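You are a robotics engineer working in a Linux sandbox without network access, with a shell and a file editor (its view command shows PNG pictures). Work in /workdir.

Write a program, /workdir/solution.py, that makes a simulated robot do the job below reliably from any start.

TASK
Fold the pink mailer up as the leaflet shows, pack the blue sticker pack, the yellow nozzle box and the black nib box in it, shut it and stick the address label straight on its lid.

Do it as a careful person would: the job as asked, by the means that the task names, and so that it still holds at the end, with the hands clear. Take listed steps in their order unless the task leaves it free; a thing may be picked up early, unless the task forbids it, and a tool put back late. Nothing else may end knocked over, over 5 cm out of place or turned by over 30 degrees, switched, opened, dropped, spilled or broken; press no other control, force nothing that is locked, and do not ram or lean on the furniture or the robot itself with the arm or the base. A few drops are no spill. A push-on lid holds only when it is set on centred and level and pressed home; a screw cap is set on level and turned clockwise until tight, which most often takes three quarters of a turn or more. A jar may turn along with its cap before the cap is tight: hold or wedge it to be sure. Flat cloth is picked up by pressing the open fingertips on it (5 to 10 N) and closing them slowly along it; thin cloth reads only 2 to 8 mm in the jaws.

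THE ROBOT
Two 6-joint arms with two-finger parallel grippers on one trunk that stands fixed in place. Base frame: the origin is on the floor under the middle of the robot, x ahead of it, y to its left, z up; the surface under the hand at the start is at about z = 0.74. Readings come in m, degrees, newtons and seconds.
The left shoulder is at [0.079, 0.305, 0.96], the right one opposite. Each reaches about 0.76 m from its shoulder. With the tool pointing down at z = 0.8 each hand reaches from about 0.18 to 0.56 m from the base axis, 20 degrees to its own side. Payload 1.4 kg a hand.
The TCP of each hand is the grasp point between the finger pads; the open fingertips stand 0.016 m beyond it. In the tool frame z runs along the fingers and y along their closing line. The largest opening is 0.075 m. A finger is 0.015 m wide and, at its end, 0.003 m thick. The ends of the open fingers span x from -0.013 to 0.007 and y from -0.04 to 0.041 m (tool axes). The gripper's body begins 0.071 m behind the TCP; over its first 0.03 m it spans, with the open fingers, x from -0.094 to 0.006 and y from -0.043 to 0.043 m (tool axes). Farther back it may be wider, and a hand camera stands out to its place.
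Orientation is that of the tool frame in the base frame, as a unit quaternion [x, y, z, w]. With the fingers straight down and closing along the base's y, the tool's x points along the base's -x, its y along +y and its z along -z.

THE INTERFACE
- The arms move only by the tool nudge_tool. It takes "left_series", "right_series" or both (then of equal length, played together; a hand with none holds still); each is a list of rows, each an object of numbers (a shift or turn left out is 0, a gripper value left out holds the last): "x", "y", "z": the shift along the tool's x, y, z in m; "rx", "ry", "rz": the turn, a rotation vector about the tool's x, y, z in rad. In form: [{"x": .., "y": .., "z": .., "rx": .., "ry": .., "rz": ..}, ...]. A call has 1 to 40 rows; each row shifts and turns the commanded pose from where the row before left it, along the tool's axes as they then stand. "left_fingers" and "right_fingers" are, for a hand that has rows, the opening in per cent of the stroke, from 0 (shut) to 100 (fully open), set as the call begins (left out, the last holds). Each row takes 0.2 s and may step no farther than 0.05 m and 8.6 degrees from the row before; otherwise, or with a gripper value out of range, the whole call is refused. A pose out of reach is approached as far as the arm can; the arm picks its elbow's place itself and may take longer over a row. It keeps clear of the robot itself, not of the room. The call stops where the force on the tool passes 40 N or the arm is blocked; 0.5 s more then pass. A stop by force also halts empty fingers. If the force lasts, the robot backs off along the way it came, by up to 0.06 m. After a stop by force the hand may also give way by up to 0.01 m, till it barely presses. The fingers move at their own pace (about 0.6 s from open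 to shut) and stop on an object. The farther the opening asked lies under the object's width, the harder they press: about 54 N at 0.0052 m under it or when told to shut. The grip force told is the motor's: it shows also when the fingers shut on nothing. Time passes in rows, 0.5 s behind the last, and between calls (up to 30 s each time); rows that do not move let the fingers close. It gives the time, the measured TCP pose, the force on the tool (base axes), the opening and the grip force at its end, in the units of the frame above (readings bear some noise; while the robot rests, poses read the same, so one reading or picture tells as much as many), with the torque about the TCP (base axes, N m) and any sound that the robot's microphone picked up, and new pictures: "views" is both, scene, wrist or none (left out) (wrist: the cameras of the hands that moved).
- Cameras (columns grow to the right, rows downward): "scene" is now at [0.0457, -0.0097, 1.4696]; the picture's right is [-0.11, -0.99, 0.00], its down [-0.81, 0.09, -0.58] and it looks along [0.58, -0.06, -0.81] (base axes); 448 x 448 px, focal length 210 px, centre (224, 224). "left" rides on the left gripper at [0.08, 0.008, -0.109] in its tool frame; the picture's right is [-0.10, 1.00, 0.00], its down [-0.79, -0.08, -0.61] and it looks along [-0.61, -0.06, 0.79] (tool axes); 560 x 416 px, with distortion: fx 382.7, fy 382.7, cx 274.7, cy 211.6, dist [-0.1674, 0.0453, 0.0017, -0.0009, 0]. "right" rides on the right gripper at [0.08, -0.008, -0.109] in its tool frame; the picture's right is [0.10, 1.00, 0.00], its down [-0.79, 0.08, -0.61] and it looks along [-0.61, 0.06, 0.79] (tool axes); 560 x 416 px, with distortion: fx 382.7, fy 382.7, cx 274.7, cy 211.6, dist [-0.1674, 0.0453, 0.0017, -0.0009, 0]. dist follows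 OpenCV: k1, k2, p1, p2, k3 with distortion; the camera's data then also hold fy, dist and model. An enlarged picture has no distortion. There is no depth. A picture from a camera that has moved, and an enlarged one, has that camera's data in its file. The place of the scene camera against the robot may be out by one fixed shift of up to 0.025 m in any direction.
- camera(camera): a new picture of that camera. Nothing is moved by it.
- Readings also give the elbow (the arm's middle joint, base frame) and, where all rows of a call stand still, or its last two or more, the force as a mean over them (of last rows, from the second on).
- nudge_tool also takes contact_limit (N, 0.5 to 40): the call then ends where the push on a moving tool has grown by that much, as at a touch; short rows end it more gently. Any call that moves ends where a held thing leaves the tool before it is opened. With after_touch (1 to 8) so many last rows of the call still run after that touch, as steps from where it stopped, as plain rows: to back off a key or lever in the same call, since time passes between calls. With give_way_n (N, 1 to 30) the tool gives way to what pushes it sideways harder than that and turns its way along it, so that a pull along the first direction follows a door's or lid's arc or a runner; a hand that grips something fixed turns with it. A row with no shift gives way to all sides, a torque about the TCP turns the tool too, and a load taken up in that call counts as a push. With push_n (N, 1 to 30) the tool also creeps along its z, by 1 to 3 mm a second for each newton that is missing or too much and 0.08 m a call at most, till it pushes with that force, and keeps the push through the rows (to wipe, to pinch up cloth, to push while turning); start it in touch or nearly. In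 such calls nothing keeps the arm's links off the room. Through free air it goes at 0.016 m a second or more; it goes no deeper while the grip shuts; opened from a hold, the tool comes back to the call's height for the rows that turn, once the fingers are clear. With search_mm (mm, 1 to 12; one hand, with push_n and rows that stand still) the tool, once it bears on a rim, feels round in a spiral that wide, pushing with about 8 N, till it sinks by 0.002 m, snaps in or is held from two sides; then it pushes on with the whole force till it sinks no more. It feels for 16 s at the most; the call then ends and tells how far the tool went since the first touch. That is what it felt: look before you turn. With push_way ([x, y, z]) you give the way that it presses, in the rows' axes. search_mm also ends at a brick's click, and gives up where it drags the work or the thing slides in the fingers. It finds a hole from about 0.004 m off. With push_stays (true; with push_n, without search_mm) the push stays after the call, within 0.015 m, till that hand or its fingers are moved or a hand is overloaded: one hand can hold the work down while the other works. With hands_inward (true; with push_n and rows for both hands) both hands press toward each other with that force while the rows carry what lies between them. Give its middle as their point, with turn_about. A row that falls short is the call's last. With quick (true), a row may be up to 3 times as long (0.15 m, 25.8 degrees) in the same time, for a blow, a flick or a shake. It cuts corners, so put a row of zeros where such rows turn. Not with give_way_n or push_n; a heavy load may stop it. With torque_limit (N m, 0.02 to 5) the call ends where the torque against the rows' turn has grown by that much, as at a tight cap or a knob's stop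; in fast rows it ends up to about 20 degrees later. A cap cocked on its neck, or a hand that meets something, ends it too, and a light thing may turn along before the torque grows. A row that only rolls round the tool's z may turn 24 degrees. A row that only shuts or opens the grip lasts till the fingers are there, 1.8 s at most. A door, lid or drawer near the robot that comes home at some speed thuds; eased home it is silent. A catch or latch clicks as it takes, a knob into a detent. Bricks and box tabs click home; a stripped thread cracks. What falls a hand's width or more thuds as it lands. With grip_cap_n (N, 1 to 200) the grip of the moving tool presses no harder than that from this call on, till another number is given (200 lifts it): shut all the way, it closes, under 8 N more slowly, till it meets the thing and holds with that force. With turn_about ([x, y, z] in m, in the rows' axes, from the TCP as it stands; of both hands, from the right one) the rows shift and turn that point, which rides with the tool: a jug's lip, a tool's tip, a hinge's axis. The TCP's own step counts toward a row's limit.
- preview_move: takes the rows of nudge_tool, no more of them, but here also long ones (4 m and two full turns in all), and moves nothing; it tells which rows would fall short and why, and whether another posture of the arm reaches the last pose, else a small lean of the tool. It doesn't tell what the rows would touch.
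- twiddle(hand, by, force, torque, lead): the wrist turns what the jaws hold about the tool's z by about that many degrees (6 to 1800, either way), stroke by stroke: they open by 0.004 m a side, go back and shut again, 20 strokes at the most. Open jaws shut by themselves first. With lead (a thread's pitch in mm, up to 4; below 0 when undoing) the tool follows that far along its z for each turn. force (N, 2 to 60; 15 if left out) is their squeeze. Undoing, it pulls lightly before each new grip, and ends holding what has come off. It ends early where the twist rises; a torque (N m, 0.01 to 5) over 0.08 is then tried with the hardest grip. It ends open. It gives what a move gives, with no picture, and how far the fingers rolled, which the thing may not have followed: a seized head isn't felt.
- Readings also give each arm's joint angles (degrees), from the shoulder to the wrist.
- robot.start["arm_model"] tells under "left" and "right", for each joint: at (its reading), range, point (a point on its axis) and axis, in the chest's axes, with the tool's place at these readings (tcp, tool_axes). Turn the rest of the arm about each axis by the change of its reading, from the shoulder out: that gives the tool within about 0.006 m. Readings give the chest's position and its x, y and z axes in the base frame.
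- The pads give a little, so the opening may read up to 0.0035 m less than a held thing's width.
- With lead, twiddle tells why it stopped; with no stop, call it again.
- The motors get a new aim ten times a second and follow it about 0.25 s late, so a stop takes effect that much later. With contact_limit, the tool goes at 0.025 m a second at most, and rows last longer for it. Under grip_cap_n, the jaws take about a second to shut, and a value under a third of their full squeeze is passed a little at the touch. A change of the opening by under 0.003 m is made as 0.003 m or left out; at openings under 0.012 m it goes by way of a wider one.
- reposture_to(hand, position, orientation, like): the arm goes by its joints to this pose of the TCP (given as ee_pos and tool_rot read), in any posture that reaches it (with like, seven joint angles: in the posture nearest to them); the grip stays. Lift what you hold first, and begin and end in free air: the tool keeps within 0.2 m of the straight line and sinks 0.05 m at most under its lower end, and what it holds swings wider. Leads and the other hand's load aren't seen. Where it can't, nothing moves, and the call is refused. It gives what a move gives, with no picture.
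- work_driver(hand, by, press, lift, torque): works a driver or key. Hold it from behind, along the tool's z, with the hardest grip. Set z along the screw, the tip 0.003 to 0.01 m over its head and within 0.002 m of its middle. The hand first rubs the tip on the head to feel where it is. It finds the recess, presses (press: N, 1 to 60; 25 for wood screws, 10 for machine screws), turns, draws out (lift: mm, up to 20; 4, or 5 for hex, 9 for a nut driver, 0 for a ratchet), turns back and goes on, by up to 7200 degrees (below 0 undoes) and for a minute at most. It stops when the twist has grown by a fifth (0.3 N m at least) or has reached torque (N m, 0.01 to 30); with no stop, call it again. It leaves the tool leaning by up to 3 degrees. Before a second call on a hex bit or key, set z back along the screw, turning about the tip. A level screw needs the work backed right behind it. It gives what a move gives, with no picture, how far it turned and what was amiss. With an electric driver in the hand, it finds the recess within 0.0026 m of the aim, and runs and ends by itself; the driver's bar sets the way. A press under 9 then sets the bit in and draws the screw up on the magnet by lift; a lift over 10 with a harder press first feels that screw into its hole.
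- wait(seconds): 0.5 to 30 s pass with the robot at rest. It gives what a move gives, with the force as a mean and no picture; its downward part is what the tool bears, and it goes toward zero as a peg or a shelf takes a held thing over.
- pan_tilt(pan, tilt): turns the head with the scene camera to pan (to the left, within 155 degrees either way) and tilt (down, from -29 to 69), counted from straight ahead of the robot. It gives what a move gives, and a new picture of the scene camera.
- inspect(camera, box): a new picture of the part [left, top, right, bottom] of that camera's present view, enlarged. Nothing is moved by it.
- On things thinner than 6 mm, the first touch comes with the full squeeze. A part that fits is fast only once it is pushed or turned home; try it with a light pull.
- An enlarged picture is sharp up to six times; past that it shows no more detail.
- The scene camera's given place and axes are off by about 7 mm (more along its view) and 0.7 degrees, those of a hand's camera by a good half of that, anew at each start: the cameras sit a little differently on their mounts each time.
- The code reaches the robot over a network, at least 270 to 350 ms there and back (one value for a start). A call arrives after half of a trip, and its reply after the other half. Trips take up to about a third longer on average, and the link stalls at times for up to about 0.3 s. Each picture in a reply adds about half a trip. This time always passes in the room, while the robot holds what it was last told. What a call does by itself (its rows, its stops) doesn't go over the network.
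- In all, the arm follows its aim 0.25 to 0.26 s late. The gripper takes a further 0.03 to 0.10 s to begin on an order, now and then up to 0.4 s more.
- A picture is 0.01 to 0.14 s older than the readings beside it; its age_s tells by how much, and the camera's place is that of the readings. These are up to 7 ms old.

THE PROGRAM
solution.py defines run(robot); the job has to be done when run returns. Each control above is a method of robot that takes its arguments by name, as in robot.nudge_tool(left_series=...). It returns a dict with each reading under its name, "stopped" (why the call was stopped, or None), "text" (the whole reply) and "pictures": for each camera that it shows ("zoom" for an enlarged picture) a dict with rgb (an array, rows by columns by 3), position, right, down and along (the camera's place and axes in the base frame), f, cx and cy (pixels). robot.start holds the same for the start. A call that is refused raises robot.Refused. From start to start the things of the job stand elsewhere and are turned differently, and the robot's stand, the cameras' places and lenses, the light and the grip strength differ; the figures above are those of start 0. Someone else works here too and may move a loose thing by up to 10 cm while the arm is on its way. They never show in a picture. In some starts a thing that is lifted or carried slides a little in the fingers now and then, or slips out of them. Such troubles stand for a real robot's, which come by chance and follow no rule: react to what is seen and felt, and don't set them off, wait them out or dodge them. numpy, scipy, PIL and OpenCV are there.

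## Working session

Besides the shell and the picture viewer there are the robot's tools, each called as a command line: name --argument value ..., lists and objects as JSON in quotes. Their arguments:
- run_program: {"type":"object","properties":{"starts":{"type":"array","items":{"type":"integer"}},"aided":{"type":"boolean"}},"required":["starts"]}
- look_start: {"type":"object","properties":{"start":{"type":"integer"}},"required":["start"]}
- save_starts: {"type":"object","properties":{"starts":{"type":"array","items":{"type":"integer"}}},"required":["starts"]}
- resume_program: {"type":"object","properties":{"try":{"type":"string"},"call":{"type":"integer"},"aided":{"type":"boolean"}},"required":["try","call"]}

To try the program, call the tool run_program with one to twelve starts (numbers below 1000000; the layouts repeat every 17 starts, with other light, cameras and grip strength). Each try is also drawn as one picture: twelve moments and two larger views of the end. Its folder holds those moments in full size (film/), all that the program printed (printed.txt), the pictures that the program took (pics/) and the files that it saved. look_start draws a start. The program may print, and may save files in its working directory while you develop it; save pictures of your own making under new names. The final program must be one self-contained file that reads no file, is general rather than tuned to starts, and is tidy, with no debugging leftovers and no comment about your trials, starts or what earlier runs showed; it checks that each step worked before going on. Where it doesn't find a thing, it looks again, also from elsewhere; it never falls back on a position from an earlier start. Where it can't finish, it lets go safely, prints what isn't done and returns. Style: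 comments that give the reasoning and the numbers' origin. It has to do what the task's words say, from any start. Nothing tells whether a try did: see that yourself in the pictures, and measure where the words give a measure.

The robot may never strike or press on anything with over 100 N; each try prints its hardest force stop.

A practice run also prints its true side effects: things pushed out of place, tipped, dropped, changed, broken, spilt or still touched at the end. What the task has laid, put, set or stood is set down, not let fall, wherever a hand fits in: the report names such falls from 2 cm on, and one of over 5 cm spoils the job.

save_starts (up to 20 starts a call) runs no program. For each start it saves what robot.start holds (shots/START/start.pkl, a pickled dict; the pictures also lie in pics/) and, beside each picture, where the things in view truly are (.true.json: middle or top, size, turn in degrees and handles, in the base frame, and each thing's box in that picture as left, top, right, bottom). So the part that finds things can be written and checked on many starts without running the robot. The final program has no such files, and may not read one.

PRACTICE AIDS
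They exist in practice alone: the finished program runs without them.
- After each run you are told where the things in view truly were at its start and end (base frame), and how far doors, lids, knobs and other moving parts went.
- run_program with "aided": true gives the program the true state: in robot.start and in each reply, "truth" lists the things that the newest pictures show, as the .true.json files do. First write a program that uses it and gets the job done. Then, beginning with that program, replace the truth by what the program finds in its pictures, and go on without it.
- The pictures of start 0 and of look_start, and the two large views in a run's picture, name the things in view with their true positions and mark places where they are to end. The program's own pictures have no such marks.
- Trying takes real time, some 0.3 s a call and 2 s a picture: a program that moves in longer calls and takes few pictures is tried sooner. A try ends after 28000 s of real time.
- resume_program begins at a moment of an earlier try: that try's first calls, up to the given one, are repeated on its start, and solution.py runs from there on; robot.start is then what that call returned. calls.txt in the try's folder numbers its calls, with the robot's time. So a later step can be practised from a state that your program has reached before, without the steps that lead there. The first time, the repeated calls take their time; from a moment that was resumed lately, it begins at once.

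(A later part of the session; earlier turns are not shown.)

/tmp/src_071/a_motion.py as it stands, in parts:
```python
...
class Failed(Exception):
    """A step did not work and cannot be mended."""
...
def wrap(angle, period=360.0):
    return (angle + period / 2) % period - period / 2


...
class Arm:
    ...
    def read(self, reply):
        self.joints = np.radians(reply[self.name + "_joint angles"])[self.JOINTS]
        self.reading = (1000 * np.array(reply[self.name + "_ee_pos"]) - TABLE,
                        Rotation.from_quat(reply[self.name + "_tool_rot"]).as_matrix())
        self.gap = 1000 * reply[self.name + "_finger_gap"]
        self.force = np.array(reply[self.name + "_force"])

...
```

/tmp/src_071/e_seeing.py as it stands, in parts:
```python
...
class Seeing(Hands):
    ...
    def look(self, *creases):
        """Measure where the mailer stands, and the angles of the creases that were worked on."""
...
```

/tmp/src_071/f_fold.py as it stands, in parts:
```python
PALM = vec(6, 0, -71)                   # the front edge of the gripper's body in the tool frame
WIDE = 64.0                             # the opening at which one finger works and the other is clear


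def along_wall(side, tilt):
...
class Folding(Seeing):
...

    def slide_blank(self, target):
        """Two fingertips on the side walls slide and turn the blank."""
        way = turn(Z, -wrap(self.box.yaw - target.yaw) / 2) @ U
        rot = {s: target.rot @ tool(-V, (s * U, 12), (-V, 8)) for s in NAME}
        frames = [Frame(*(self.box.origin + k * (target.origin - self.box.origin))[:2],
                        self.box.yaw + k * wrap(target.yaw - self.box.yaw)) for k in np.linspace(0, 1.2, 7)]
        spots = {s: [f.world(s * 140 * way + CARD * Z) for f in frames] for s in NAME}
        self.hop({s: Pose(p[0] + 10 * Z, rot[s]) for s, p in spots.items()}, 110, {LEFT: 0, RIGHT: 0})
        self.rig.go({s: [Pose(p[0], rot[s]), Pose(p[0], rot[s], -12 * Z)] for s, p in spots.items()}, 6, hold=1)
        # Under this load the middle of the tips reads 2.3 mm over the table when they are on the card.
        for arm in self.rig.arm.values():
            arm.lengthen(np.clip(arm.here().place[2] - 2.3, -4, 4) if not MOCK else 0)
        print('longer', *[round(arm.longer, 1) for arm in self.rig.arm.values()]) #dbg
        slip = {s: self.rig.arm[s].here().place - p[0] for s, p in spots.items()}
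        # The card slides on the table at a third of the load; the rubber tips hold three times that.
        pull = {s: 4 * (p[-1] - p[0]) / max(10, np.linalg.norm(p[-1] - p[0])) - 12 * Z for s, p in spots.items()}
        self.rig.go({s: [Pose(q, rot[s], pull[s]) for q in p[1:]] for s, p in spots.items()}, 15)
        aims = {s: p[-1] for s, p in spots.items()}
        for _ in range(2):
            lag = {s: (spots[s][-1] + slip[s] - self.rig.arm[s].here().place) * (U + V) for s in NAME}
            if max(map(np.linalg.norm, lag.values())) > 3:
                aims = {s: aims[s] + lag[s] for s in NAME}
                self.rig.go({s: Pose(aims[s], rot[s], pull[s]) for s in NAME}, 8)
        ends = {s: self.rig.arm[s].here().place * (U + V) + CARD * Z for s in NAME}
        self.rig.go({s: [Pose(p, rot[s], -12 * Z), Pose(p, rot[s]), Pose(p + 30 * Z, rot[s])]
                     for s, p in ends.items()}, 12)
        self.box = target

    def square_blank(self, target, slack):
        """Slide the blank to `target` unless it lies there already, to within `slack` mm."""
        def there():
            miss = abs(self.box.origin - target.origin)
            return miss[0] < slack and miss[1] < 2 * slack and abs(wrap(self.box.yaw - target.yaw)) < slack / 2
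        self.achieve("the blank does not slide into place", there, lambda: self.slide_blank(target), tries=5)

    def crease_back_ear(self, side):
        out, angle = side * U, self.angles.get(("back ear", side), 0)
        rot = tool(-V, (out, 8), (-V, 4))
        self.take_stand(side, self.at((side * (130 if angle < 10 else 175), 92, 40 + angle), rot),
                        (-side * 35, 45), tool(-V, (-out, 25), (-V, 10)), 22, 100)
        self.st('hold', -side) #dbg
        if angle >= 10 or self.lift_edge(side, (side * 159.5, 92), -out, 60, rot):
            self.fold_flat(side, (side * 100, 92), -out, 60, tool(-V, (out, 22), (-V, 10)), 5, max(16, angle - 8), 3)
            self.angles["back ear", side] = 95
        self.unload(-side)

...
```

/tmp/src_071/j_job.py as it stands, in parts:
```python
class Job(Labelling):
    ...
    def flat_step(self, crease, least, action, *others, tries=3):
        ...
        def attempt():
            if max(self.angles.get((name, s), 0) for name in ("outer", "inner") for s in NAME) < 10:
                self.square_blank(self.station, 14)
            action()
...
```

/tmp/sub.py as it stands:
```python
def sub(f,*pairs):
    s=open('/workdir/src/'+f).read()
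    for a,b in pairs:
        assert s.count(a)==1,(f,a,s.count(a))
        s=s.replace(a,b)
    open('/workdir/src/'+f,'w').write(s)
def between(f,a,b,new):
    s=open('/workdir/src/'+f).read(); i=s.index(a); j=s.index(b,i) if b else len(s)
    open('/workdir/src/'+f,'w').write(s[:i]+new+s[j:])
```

```bash
cd /workdir; python3 - <<'E'
exec(open('/tmp/sub.py').read())
sub('f_fold.py',("""    def slide_blank(self, target):
        \"\"\"Two fingertips on the side walls slide and turn the blank.\"\"\"""","""    def slide_blank(self, target, share=1.2):
        \"\"\"Two fingertips on the side walls slide and turn the blank. It lags, so they go a larger `share` of the way.\"\"\""""),
("np.linspace(0, 1.2, 7)","np.linspace(0, share, 7)"))
between('f_fold.py',"    def square_blank(","    def crease_back_ear",'''    def square_blank(self, target, slack):
        """Slide the blank to `target` unless it lies there already, to within `slack` mm."""
        def miss():
            x, y, _ = abs(self.box.origin - target.origin)
            return max(x, y / 2, 2 * abs(wrap(self.box.yaw - target.yaw)))
        # A short slide can get lost in the arms' give: each further try aims farther, and settles for less.
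        for attempt in range(5):
            if miss() < min(slack + 2 * attempt, ASTRAY):
                return
            self.slide_blank(target, 1.2 + 0.5 * attempt * (miss() < 20))
            self.look()
        if miss() > ASTRAY:
            raise Failed("the blank does not slide into place")

''')
sub('f_fold.py',("""the other is clear
""","""the other is clear
ASTRAY = 14.0                           # how far the blank may lie from its place before the hands lack room
"""))
sub('j_job.py',("self.square_blank(self.station, 14)","self.square_blank(self.station, ASTRAY)"))
E
sed -n 125,380p src/f_fold.py
```

```text
            return max(x, y / 2, 2 * abs(wrap(self.box.yaw - target.yaw)))
        # A short slide can get lost in the arms' give: each further try aims farther, and settles for less.
        for attempt in range(5):
            if miss() < min(slack + 2 * attempt, ASTRAY):
                return
            self.slide_blank(target, 1.2 + 0.5 * attempt * (miss() < 20))
            self.look()
        if miss() > ASTRAY:
            raise Failed("the blank does not slide into place")

    def crease_back_ear(self, side):
        out, angle = side * U, self.angles.get(("back ear", side), 0)
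        rot = tool(-V, (out, 8), (-V, 4))
        self.take_stand(side, self.at((side * (130 if angle < 10 else 175), 92, 40 + angle), rot),
                        (-side * 35, 45), tool(-V, (-out, 25), (-V, 10)), 22, 100)
        self.st('hold', -side) #dbg
        if angle >= 10 or self.lift_edge(side, (side * 159.5, 92), -out, 60, rot):
            self.fold_flat(side, (side * 100, 92), -out, 60, tool(-V, (out, 22), (-V, 10)), 5, max(16, angle - 8), 3)
            self.angles["back ear", side] = 95
        self.unload(-side)

    def pinch_front(self, side):
        """The front crease is too stiff for a push on the edge alone. So one fingertip stands on the crease,
        the other closes into the thumb notch, and the hand rolls over the first one."""
        # The lean lowers the near fingertip to the table, or well under the card where the wall overhangs it.
        lean = 6 if self.box.origin[0] - 130 < self.table[0][0] else 2
        arm, rot, far = self.rig.arm[side], tool(side * U, (-V, lean)), vec(0, -64, CARD)
        point = finger(rot, V, OPEN)
        idle = self.at((-side * 200, 0, 150), tool(-V, (-side * U, 15)))
        self.hop({side: self.at(far + 8 * Z, rot, ZERO, point), -side: idle}, 60, {side: OPEN, -side: 0}, hold=1)
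        aim = far + (far + 8 * Z - self.felt(side))
        # 20 N bends the wrist enough to level the two tips on table and card.
        middle = aim + rot @ (TIP - point) - 0.7 * Z
        self.rig.move(side, [self.at(aim, rot, ZERO, point), self.at(middle, rot, -20 * Z)], 3, hold=1)
        self.st('press', side) #dbg
        pinched = self.rig.move(side, arm.aim, gap=0, hold=6, grip_cap_n=12) and arm.gap > 55
        self.st('shut', side) #dbg
        if pinched or MOCK:
            point = finger(rot, V, arm.gap if not MOCK else 62)
            pivot = self.box.local(arm.here(point).place)
            self.rig.move(side, [self.at(pivot, turn(-U, a) @ rot, -22 * Z, point)
                                 for a in (1, 2, 3, 4, 6, 8, 10, 12, 15, 18, 21, 25, 30, 35)], hold=8)
            self.st('35', side) #dbg
        self.rig.move(side, arm.aim.moved(), gap=OPEN, hold=2)
        self.rig.move(side, [arm.aim.moved(20 * Z), self.at((0, -95, 75), rot)], 25)
        self.st('rest') #dbg
        self.angles["front"] = 15

    def fold_front(self, side):
        out, angle = side * U, self.angles.get("front", 0)
        if angle < 8:
            return self.pinch_front(side)
        rot, hold, u = tool(out, (out, 31), (-V, 6)), tool(-V, (V, 3), (-out, 38)), side * 70
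        ready = self.at((u, -111 - angle / 2, 50 + angle / 2), rot)
        self.take_stand(side, ready, (side * 3, 28), hold, 30, 60 + angle / 2)
        self.st('hold', -side) #dbg
        holder = self.rig.arm[-side].aim
        self.rig.move(-side, holder.moved(force=holder.force - 4 * self.box.rot @ V))
        self.hint({'front': 90}) #dbg
        self.fold_flat(side, (u, -64), V, 71, rot, 30, 12 if angle < 24 else angle - 3, 8, 138)
        self.unload(-side)
        self.angles["front"] = 81

    def sweep(self, side, crease, along, inward, rot, radius, gap, squeeze, hold):
        """Fold a flap flat in the air. It runs out `along` from the crease and is to turn `inward`."""
        point = finger(rot, inward, gap)
        arc = [self.at(crease + radius * (cos(a) * along + sin(a) * inward), rot, ZERO, point)
               for a in range(-50, 161, 15)]
        self.rig.move(side, arc, 12)
        self.st('swept', side, -side) #dbg
        self.rig.move(side, self.at(crease - radius * along + 2 * inward, rot), 5, gap=0, hold=hold, grip_cap_n=squeeze)
        self.st('clamped', side, -side) #dbg

    def fold_front_ear(self, side):
        out = side * U
        rot, hold = tool(out, (out, 33)), tool(-out, (-out, 33))
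        self.rig.go({-side: self.way_to(-side, self.at((-side * 68, -64, 50), hold), 110),
                     side: self.way_to(side, self.at((side * 123, -92, 42), rot, ZERO, finger(rot, V, 52)), 110)},
                    gaps={side: 52, -side: 50})
        self.rig.grip(-side, 0, grip_cap_n=40)
        self.st('wall held', -side) #dbg
        self.sweep(side, vec(side * 100, -64, 42), out, V, rot, 36, 52, 15, 10)
        self.rig.move(side, self.at((side * 64, -62, 42), rot), gap=52, hold=2)
        self.rig.move(side, [self.at((side * 64, -62, 100), rot)], 20)
        self.rig.grip(-side, 50)
        self.angles["front ear", side] = 95
        self.st('ear', side) #dbg

    def raise_side(self, side):
        """Lift a side's inner wall, get under the side and swing it past upright, so that it rests half raised."""
        out, angle = side * U, self.angles.get(("inner", side), 0)
        rot, hold = tool(-V, (out, 8)), tool(-V, (-V, 15), (-out, 18))

        def under(swing):
            place = side * (103 + 118 * cos(swing)), 0, 118 * sin(swing)
            return self.at(place, tool(-V, (out, min(25, 8 + swing / 2))))
        self.take_stand(side, self.at((side * 220, 0, 40 + angle), rot), (-side * 12, -5), hold, 22, 130)
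        self.st('hold', -side) #dbg
        if angle < 12 and not self.lift_edge(side, (side * 249.4, 0), -out, 72, rot):
            return self.unload(-side)
        self.rig.move(side, self.at((side * 262, 0, 95), rot), 25)
        self.rig.grip(side, 0)
        self.rig.move(side, [self.at((side * 262, 0, 14), rot), self.at((side * 252, 0, 7), rot)], 25)
        rot = tool(-V, (out, 25))
        self.st('before', side) #dbg
        self.rig.move(side, [under(a) for a in range(10, 61, 10)], 15)
        self.st(60, side, -side) #dbg
        self.rig.move(side, [under(a) for a in range(70, 101, 10)] + [self.at((side * 62, 0, 100), rot)], 15)
        self.st(110, side, -side) #dbg
        self.rig.move(side, [self.at((side * 110, 0, 118), rot), self.at((side * 170, 0, 105), rot),
                             self.at((side * 200, 0, 105), rot), self.at((side * 200, 0, 160), rot)], 25)
        self.angles.update({("outer", side): 36, ("top", side): 10, ("inner", side): 30})
        self.st('rest', side) #dbg
        self.unload(-side)

    def raise_back(self, side):
        """Swing the back wall upright by its ears, hand over hand. This hand ends up holding it."""
        crease = vec(0, 64, CARD / 2)

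        def on_ear(hand, slant, angle, above=0.0):
            """The hand on its ear, leaning `slant` degrees less than the wall has turned."""
            rot = tool(-V, (-V, angle - slant))
            return self.at(crease + turn(U, angle) @ vec(hand * 99, 38, 38) - above * rot[:, 2], rot)
        # Each grip is a hand, its slant, and the wall's angle before and after: as much as one wrist can turn.
        # The wall stops 5 degrees short of upright, where its end would be in the way of the side's ridge.
        grips = ((side, -6, min(self.angles.get("back", 0), 30), 33), (-side, 19, 32, 57), (side, 44, 56, 85))
        self.hop({hand: on_ear(hand, slant, start, 45) for hand, slant, start, _ in grips[:2]},
                 130, {LEFT: 36, RIGHT: 36})
        for i, (hand, slant, start, end) in enumerate(grips):
            self.rig.move(hand, [on_ear(hand, slant, start, 45), on_ear(hand, slant, start)], 20)
            # A card reads 2 mm in the jaws.
            held = self.rig.grip(hand, 0, grip_cap_n=200) > 1
            held = True if MOCK else held #dbg
            self.st('ear held', hand) #dbg
            if not held:
                self.let_go()
                return False
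            if i:
                self.rig.grip(-hand, 36)
                idle = self.at((-hand * 170, 0, 130), tool(-V, (-V, 30), (-hand * U, 20)))
                self.rig.move(-hand, [on_ear(-hand, grips[i - 1][1], start, 40),
                                      on_ear(-hand, 30, 57, 60) if i == 1 else idle], 25)
            self.hint({'back': (start + end) / 2}) if i == 9 else 0 #dbg
            self.rig.move(hand, [on_ear(hand, slant, a) for a in np.linspace(start, end, 6)[1:]])
            self.hint({'back': end}) #dbg
            self.st('swung', hand) #dbg
        # The push on the ear keeps the floor flat on the table against the crease's spring.
        self.rig.move(side, on_ear(side, 44, 85).moved(force=-14 * Z), hold=1)
        self.st('held', side) #dbg
        return True

    def roll_side(self, side):
        """Raise a side's outer wall and roll its inner wall over the ears, ending with a finger on either side."""
        arm, out = self.rig.arm[side], side * U
        self.rig.heard = ""

        def inner(centre, radius, angle, tilt, push=0.0):
            """The inner fingertip `angle` inward of straight above `centre`, pushing on along its arc."""
            radial, onward = cos(angle) * Z - sin(angle) * out, -sin(angle) * Z - cos(angle) * out
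            rot = along_wall(side, tilt)
            place = 103 * out + 22 * V + centre * Z + radius * radial
            return self.at(place, rot, push * onward, finger(rot, -out, 44) + 6 * U)
        for reach in (36, 44):
            self.hop({side: inner(1.5, 140, -62, 20)}, 135, {side: 44})
            self.st('ready', side, -side) #dbg
            self.hint({(k, side): 90 for k in ('outer', 'top', 'inner')}) #dbg
            self.rig.move(side, [inner(1.5, reach + r, a, tilt, 1.5)
                                 for r, a, tilt in ((80, -52, 24), (74, -35, 32), (70, -15, 40), (70, 0, 40))], 10)
            self.st('up', side, -side) #dbg
            # The last number is the moment in N mm that the two creases of the ridge take at that angle.
            for way in (((1, 25, 40, 110), (1, 50, 40, 155), (0.9, 75, 40, 190)),
                        ((0.85, 100, 38, 210), (0.85, 120, 32, 230))):
                self.rig.move(side, [inner(73, share * reach, a, tilt, moment / reach)
                                     for share, a, tilt, moment in way], reach / 8, hold=1)
                self.st(way[-1][1], side, -side) #dbg
            # A tip that has slipped off the ridge springs outward past the wall.
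            if self.felt(side) @ out < 103 or MOCK:
                break
            self.rig.move(side, arm.here().moved(self.box.rot @ (50 * out + 30 * Z)))
        else:
            raise Failed(f"the {NAME[side]} inner wall does not fold")
        for tilt, gap, z, force in ((14, 32, 42, 3), (0, 26, 30, 1)):
            self.insist(side, self.astride(side, tilt, gap, z, force), 8, gap=gap, hold=1, grip_cap_n=20)
            self.st(tilt, side, -side) #dbg

    def astride(self, side, tilt, gap, z, force):
        """The outer finger lies against a side wall: with its tip, or leaning inward with its face."""
        rot, u = along_wall(side, tilt), 104.5 + max(0.0, -sin(tilt)) * (73 - z)
        return self.at((side * u, 24, z), rot, -force * Z, finger(rot, side * U, gap))

    def lock_side(self, side):
        """Press a rolled side's ridge down until both tabs click into the floor. The hand then holds the wall."""
        arm = self.rig.arm[side]

        def on_ridge(tilt, force, z=76):
            return self.at((side * 99.5, -41, z), along_wall(side, tilt), -force * Z, PALM)
        for _ in range(6):
            # A hard squeeze lays the inner wall flat. Rocking the hand frees a wall whose tabs drag on the floor.
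            for tilt in (-6, 0, -8, 0):
                self.insist(side, self.astride(side, tilt, 16, 29, 0), 8, gap=0, hold=5, grip_cap_n=200)
                self.st('squeezed', side, -side) #dbg
                if arm.gap < 11.5:
                    break
            # Rolling the ridge over takes about 25 N from the palm, which the friction of a grip would bear instead.
            # So the fingers stand 3 mm wider than the three layers, and a twist holds the tabs over their slots.
            for gap in (None, 13):
                self.insist(side, self.astride(side, -8, 12, 29, 0), gap=gap, hold=1)
            self.st('twisted', side, -side) #dbg
            self.insist(side, [on_ridge(-8, 0, 80), on_ridge(-8, 24)], 3, hold=2)
            self.st('palm', side, -side) #dbg
            if "click" not in self.rig.heard:
                # Go up to a reading of 32 N, safely under the 40 N stop, and slowly let off the twist and its rub.
                force = 24 + np.clip(32 - arm.force[2], 0, 12)
                self.insist(side, on_ridge(-8, force), hold=3)
                self.st('harder', side, -side) #dbg
                self.rig.move(side, [on_ridge(tilt, force) for tilt in range(-7, 1)], hold=1)
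                self.st('let off', side, -side) #dbg
            if "click" in self.rig.heard or MOCK:
                self.insist(side, [on_ridge(-4, 24), on_ridge(0, 24)], hold=2)
                self.st('home', side, -side) #dbg
                return self.insist(side, on_ridge(0, 9), gap=5, hold=2, grip_cap_n=20)
            # The tabs have come down on the edge of their slots, from which they slide only without load.
            self.rig.move(side, on_ridge(0, 0, 83), gap=18, hold=1)
        raise Failed(f"the tabs of the {NAME[side]} wall do not lock")

    def roll_sides(self, holder):
        for _ in range(3):
            if self.raise_back(holder):
                break
            self.look("back")
        else:
            raise Failed("the back wall's ears cannot be taken")
        self.roll_side(-holder)
        self.lock_side(-holder)
        self.unload(holder)
        self.rig.grip(holder, 40)
        self.st('let go', LEFT, RIGHT) #dbg
        self.roll_side(holder)
        self.lock_side(holder)
        # Both hands now slide the box to where the lid is easiest to reach, on the patch that the blank covered.
        grips = {s: self.rig.arm[s].here() for s in NAME}
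        start, self.box = self.box, Frame(410, self.box.origin[1] - np.clip(self.box.origin[1], -145, 145), 0)
        self.rig.go({s: [grip, self.at(start.local(grip.place), start.rot.T @ grip.rot)]
                     for s, grip in grips.items()}, 15, hold=1)
        self.rig.go({s: self.rig.arm[s].aim for s in NAME}, gaps={LEFT: 36, RIGHT: 36}, hold=3)
        self.rig.go({s: self.rig.arm[s].aim.moved(100 * Z) for s in NAME}, 25)
        self.angles = {key: 90.0 for key in PANELS if key != "floor" and "lid" not in lineage(key)} | {"lid": 0.0}
        self.st('rolled', LEFT, RIGHT) #dbg
```

View /workdir/runs/072_start241/film.png

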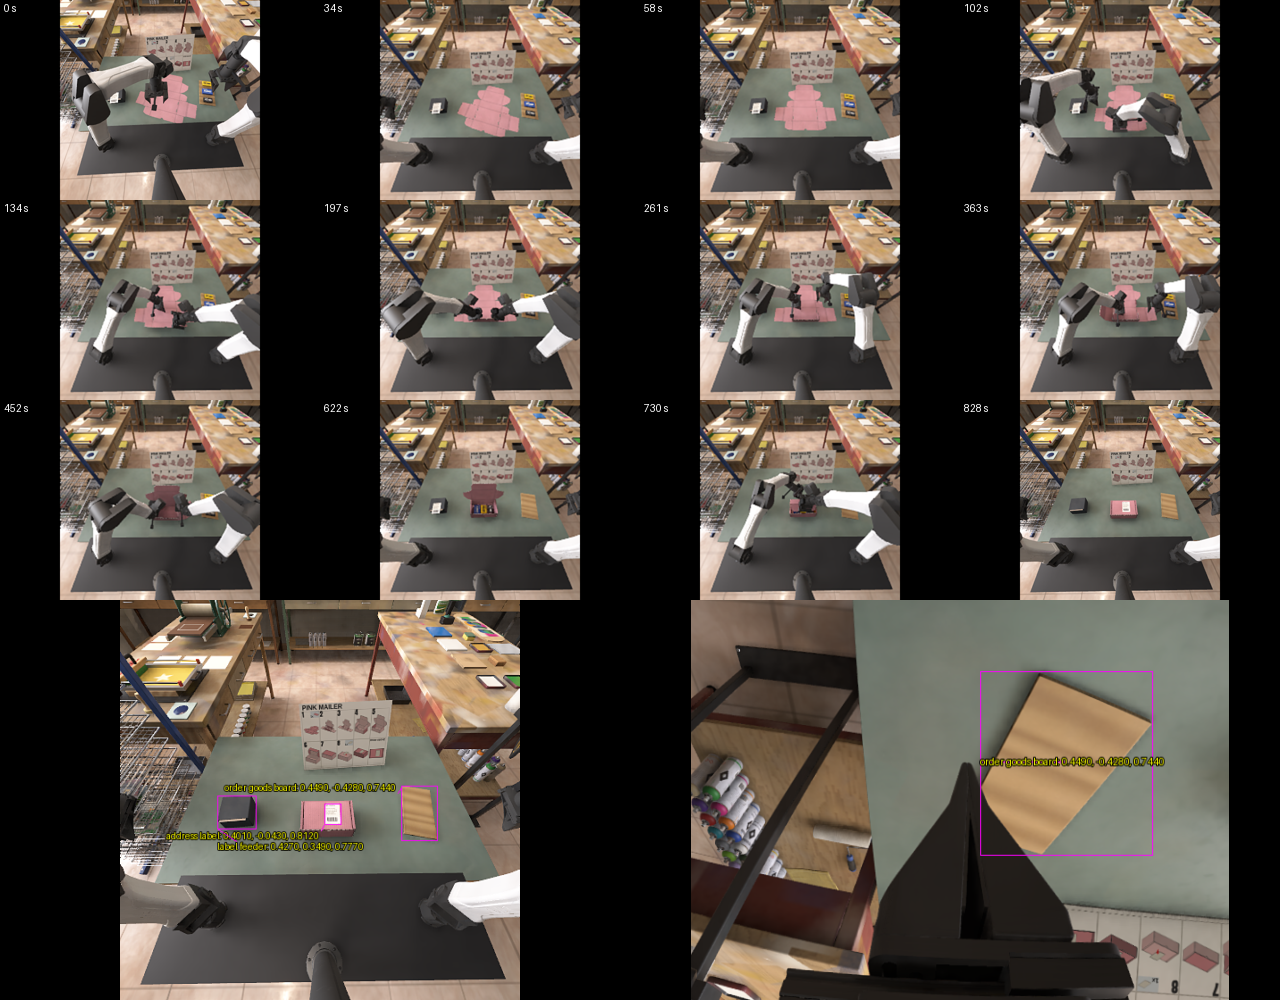

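```bash
cd /workdir; cat dev/x5.py; grep -n "#dbg" src/g_pack.py src/i_label.py | grep -v "self.st(" | cut -c1-220; ./b.sh x5; Q=1 python3 dev/mock.py 7 376,-106,0 | tail -3
```

```text
class DJob(Job,Dbg):
    def __init__(s,robot):
        spy=Spy(robot); s.setup(spy); Job.__init__(s,spy); s.hint({})
        if MOCK: s.use_prior(); s.box=Frame(*MOCK_BOX); s.find_mailer=s.park
STOP=os.environ.get('STOP') or 'xx'
def run(robot):
    j=DJob(robot); done=j.restore()
    try:
        for name,f in j.steps():
            if done:
                if name==done: done=None
                continue
            if MOCK: print(name)
            f(); j.mark(name)
            if STOP in name: break
    except Failed as e: print('FAILED',e)
    except Exception:
        import traceback; print(traceback.format_exc())
    j.spy.dump()
src/g_pack.py:54:        if MOCK: self.places[[k for k, f in self.places.items() if f is thing][0]] = Frame(*(thing.origin + (length - 30) * way)[:2], thing.yaw) #dbg
src/g_pack.py:66:        self.found(name, seen, score) #dbg
src/g_pack.py:112:        if MOCK: self.mock_in.add(name) #dbg
src/g_pack.py:116:        if MOCK: return name in self.mock_in #dbg
src/g_pack.py:119:        self.found(name, thing, score) #dbg
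src/i_label.py:37:            self.found('address label', frame, score) #dbg
src/i_label.py:55:        print('   soft', label.local(self.rig.arm[LEFT].here().place), v, z, self.rig.arm[LEFT].gap, self.rig.arm[LEFT].force, self.rig.reply['left_gripper_force']) #dbg
src/i_label.py:58:        print('   hard', label.local(self.rig.arm[LEFT].here().place), self.rig.arm[LEFT].gap, self.rig.arm[LEFT].force, self.rig.reply['left_gripper_force']) #dbg
src/i_label.py:103:        if MOCK: return #dbg
src/i_label.py:106:        self.found('address label', label, score) #dbg
   hard [ -0.  -21.9  86.8] 2.5 [ 0.6  0.2 -0.2] 0.1
see that the lid has stayed shut
time 681
```

run_program --starts '[249,254]' --aided false

```text
start 249: the program ran to its end; ended at 758 s after 306 calls; force stops 0; side effects: none; picture: runs/073_start249/film.png
truly, at the start (base frame, m): pink mailer middle [0.403, 0.12, 0.741], turned -89.0 degrees; blue sticker pack middle [0.361, -0.365, 0.756], turned 14.0 degrees; pink mailer inside top [0.407, 0.12, 0.743], turned -89.0 degrees; yellow nozzle box middle [0.341, -0.282, 0.756], turned 14.0 degrees; black nib box middle [0.381, -0.447, 0.756], turned 14.0 degrees; address label middle [0.469, 0.41, 0.815], turned -61.0 degrees; pink mailer front wall middle [0.304, 0.118, 0.741], turned to 0.0 degrees (shut 90.0, open 0.0); pink mailer right front ear middle [0.307, -0.01, 0.741], turned to -0.0 degrees (shut 90.0, open 0.0); pink mailer right outer wall middle [0.406, -0.019, 0.741], turned to 0.0 degrees (shut 90.0, open 0.0); pink mailer left front ear middle [0.302, 0.247, 0.741], turned to -0.0 degrees (shut 90.0, open 0.0); pink mailer right wall top middle [0.407, -0.057, 0.741], turned to 0.0 degrees (shut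 90.0, open 0.0); pink mailer right inner wall middle [0.407, -0.096, 0.741], turned to 0.0 degrees (shut 90.0, open 0.0); pink mailer back wall middle [0.503, 0.122, 0.741], turned to -0.0 degrees (shut 90.0, open 0.0); order goods board middle [0.361, -0.365, 0.744], turned 14.0 degrees; pink mailer left outer wall middle [0.4, 0.259, 0.741], turned to 0.0 degrees (shut 90.0, open 0.0); pink mailer right back ear middle [0.504, -0.006, 0.741], turned to 0.0 degrees (shut 90.0, open 0.0)
truly, at the end (base frame, m): pink mailer middle [0.407, -0.003, 0.741], turned -91.0 degrees; address label middle [0.41, -0.018, 0.812], turned -91.0 degrees; order goods board middle [0.361, -0.365, 0.744], turned 14.0 degrees; label feeder middle [0.503, 0.428, 0.777], turned -61.0 degrees
truly, parts that move: pink mailer front wall turns from 90 (shut) to 0 (open) degrees: 0 at the start, 0 to 137.8 on the way, 89.2 at the end; pink mailer right front ear turns from 90 (shut) to 0 (open) degrees: -0 at the start, -5.9 to 172 on the way, 89.6 at the end; pink mailer right outer wall turns from 90 (shut) to 0 (open) degrees: 0 at the start, 0 to 90.9 on the way, 89.6 at the end; pink mailer left front ear turns from 90 (shut) to 0 (open) degrees: -0 at the start, -5.9 to 172 on the way, 89.6 at the end; pink mailer right wall top turns from 90 (shut) to 0 (open) degrees: 0 at the start, 0 to 91.2 on the way, 89.5 at the end; pink mailer right inner wall turns from 90 (shut) to 0 (open) degrees: 0 at the start, 0 to 115.2 on the way, 89.9 at the end; pink mailer back wall turns from 90 (shut) to 0 (open) degrees: -0 at the start, -0.1 to 91.1 on the way, 91.1 at the end; pink mailer left outer wall turns from 90 (shut) to 0 (open) degrees: 0 at the start, 0 to 90.4 on the way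, 89.6 at the end

start 254: the program ran to its end; ended at 421 s after 161 calls; force stops 0; side effects: none; picture: runs/073_start254/film.png
truly, at the start (base frame, m): pink mailer middle [0.396, -0.112, 0.741], turned -76.0 degrees; blue sticker pack middle [0.521, -0.556, 0.756], turned -37.0 degrees; pink mailer inside top [0.4, -0.111, 0.743], turned -76.0 degrees; yellow nozzle box middle [0.572, -0.488, 0.756], turned -37.0 degrees; black nib box middle [0.47, -0.624, 0.756], turned -37.0 degrees; address label middle [0.437, 0.241, 0.815], turned -81.0 degrees; label feeder middle [0.475, 0.247, 0.777], turned -81.0 degrees; pink mailer left inner wall middle [0.345, 0.098, 0.741], turned to 0.0 degrees (shut 90.0, open 0.0); pink mailer left wall top middle [0.354, 0.061, 0.741], turned to 0.0 degrees (shut 90.0, open 0.0); pink mailer right front ear middle [0.331, -0.26, 0.741], turned to -0.0 degrees (shut 90.0, open 0.0); pink mailer left outer wall middle [0.363, 0.023, 0.741], turned to 0.0 degrees (shut 90.0, open 0.0); pink mailer left back ear middle [0.461, 0.037, 0.741], turned to 0.0 degrees (shut 90.0, open 0.0); pink mailer right inner wall middle [0.447, -0.322, 0.741], turned to 0.0 degrees (shut 90.0, open 0.0); pink mailer left front ear middle [0.27, -0.01, 0.741], turned to -0.0 degrees (shut 90.0, open 0.0); order goods board middle [0.521, -0.556, 0.744], turned -37.0 degrees; pink mailer right wall top middle [0.438, -0.285, 0.741], turned to 0.0 degrees (shut 90.0, open 0.0)
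truly, at the end (base frame, m): pink mailer middle [0.382, -0.144, 0.741], turned -86.0 degrees; blue sticker pack middle [0.521, -0.556, 0.756], turned -37.0 degrees; pink mailer inside top [0.386, -0.144, 0.743], turned -86.0 degrees; yellow nozzle box middle [0.572, -0.488, 0.756], turned -37.0 degrees; black nib box middle [0.47, -0.624, 0.756], turned -37.0 degrees; address label middle [0.437, 0.241, 0.815], turned -81.0 degrees; pink mailer right inner wall middle [0.393, -0.323, 0.82], turned to 24.1 degrees (shut 90.0, open 0.0); pink mailer right wall top middle [0.393, -0.308, 0.785], turned to 9.2 degrees (shut 90.0, open 0.0); pink mailer right front ear middle [0.347, -0.245, 0.78], turned to 93.5 degrees (shut 90.0, open 0.0); pink mailer right outer wall middle [0.391, -0.276, 0.762], turned to 35.1 degrees (shut 90.0, open 0.0); order goods board middle [0.521, -0.556, 0.744], turned -37.0 degrees; label feeder middle [0.475, 0.247, 0.777], turned -81.0 degrees
truly, parts that move: pink mailer left inner wall turns from 90 (shut) to 0 (open) degrees: 0 at the start, 0 to 21.4 on the way, 9.1 at the end; pink mailer left wall top turns from 90 (shut) to 0 (open) degrees: 0 at the start, 0 to 63.5 on the way, 30.2 at the end; pink mailer right front ear turns from 90 (shut) to 0 (open) degrees: -0 at the start, -5.5 to 172 on the way, 93.5 at the end; pink mailer left outer wall turns from 90 (shut) to 0 (open) degrees: 0 at the start, 0 to 69.3 on the way, 30.3 at the end; pink mailer left back ear turns from 90 (shut) to 0 (open) degrees: 0 at the start, 0 to 172 on the way, 94.6 at the end; pink mailer right inner wall turns from 90 (shut) to 0 (open) degrees: 0 at the start, -0.1 to 52.2 on the way, 24.1 at the end; pink mailer left front ear turns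 from 90 (shut) to 0 (open) degrees: -0 at the start, -5.5 to 172 on the way, 93 at the end; pink mailer right wall top turns from 90 (shut) to 0 (open) degrees: 0 at the start, 0 to 22.8 on the way, 9.2 at the end
```

```bash
cd /workdir; cut -c1-150 runs/073_start254/log.txt | grep -v "^\[.*\]\(hop\|rest\)" | sed -n '5,20p;75,200p'; echo; grep -E "seen|!!|FAILED|glance|addr|blue|yell|blac" runs/073_start249/log.txt | cut -c1-110
```

```text
    [16] blue [ 503. -564.] 141 s0.98 
    [18] yell [ 556. -498.] 141 s0.94 
    [20] blac [ 449. -628.] 142 s0.78 
== find the things: call 20 t=27
station (array([ 216., -760.]), array([996., 488.])) [ 370. -142.    0.] 0
longer 0.3 0.4
[28]look 
    seen [ 370. -140.] y2.0 moved [-2.  0.] share 0.89
== lay the blank out: call 28 t=56
[30]press r(0,-102,1.2)F(-2,-0,23)g75 
[31]shut r(0,-102,1.0)F(-2,-2,24)g60 
[32]35 r(1,-70,2.8)F(-0,-1,19)g58 
[36]look 
    seen [ 368. -141.] y2.3 moved [ 0. -3.] share 0.89 front:12
[39]hold l(-1,26,-1.6)F(-2,-1,22)g0 
[42]45 r(72,-114,41.8)F(1,-9,-0)g64 l(-1,23,-2.6)F(-3,5,22)g0 
[124]22 r(245,1,17.7)F(7,1,0)g64 l(-14,-6,4.0)F(-0,-0,17)g0 
[125]top r(221,1,55.7)F(7,0,4)g64 l(-14,-6,4.0)F(-1,-1,16)g0 
[129]before r(253,-1,11.3)F(0,-1,2)g0 
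[130]60 r(167,-0,102.6)F(3,4,0)g0 l(-14,-6,4.0)F(-2,-0,16)g0 
[131]110 r(64,1,105.1)F(1,1,3)g0 l(-14,-6,4.0)F(-0,-0,16)g0 
[135]look 
    seen [ 378. -151.] y2.0 moved [0. 1.] share 0.77 outerR:35 innerR:26
== raise the right side: call 135 t=359
  !! 136 left short: row 15 (row 15: joint 4 at its end (1 is at the shoulder); short by 0.004 m and 0.0 degrees)
[138]earheld r(99,104,87.8)F(-1,2,-0)g0 
[145]look 
    seen [ 378. -151.] y2.0 moved [0. 0.] share 0.76 back:0
[148]earheld r(100,103,89.0)F(-0,-0,1)g0 
[153]look 
    seen [ 378. -151.] y2.0 moved [0. 1.] share 0.77 back:-0
[156]earheld r(100,102,89.8)F(0,0,0)g0 
[161]look 
    seen [ 378. -151.] y2.0 moved [ 0. -0.] share 0.79 back:-0
FAILED the back wall's ears cannot be taken

    [14] addr [477. 409.] 29 s0.75 
    [16] blue [ 366. -363.] 14 s0.97 
    [18] yell [ 347. -281.] 14 s0.87 
    [20] blac [ 386. -444.] 14 s0.86 
    seen [371.  52.] y-0.8 moved [-2.  1.] share 0.88
    seen [371.  52.] y-0.8 moved [0. 0.] share 0.90 front:11
    seen [371.  52.] y-0.9 moved [-0.  0.] share 0.78 front:81
    seen [376.  51.] y-0.7 moved [1. 5.] share 0.79 front earL:96
    seen [379.  53.] y-0.4 moved [-2.  3.] share 0.80 front earR:90
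    seen [379.  54.] y-0.4 moved [-1.  0.] share 0.77 back earL:97
    seen [380.  54.] y-0.3 moved [0. 0.] share 0.79 back earR:95
    seen [380.  53.] y-0.4 moved [0. 0.] share 0.72 outerL:38 innerL:19
    seen [380.  53.] y-0.3 moved [0. 0.] share 0.73 outerR:42 innerR:23
  !! 162 heard: click, click
  !! 176 heard: click, click
    seen [417.   1.] y-1.3 moved [-1.  7.] share 0.58
    [183] blue [387. -84.] -91 s0.00 
    [185] blue [ 366. -363.] 14 s0.96 
    [188] blue [ 357. -368.] 14 s0.95 
    glance [0.1 0. ] -0.0 0.58
    seen [418.   2.] y-1.4 moved [-0.  1.] share 0.57
    [198] blue [428.  53.] -1 s0.78 
    [198] yell [388. -83.] -91 s0.00 
    [200] yell [ 347. -281.] 14 s0.86 
    [203] yell [ 339. -285.] 14 s0.94 
    glance [ 0.1 -0.1] 0.0 0.57
    seen [418.   2.] y-1.5 moved [0. 0.] share 0.58
    [213] yell [426.  -3.] -1 s0.93 
    [213] blac [402.  57.] -91 s0.33 
    [215] blac [ 386. -444.] 14 s0.88 
    [218] blac [ 376. -452.] 14 s0.91 
    glance [ 0. -0.] -0.0 0.56
    seen [418.   1.] y-1.3 moved [0. 1.] share 0.58
    [228] blac [424. -56.] -1 s0.67 
    seen [421.   4.] y-1.1 moved [-3.  3.] share 0.61 wingR:97
    seen [424.   3.] y-0.7 moved [1. 3.] share 0.64 wingL:96
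    seen [423.   2.] y-0.7 moved [ 1. -1.] share 0.64 tuck:45
    seen [414.  -2.] y-1.4 moved [ 3. -7.] share 0.74 lid:93 tuck:86
    [280] addr [477. 409.] 29 s0.72 
    [281] addr [476. 412.] 29 s0.80 
    [292] addr [486. 432.] 38 s0.08 
    glance [-0.   0.1] 0.0 0.77
    seen [414.  -2.] y-1.4 moved [ 0. -0.] share 0.73 lid:93
    [306] addr [415. -17.] -1 s0.72 
```

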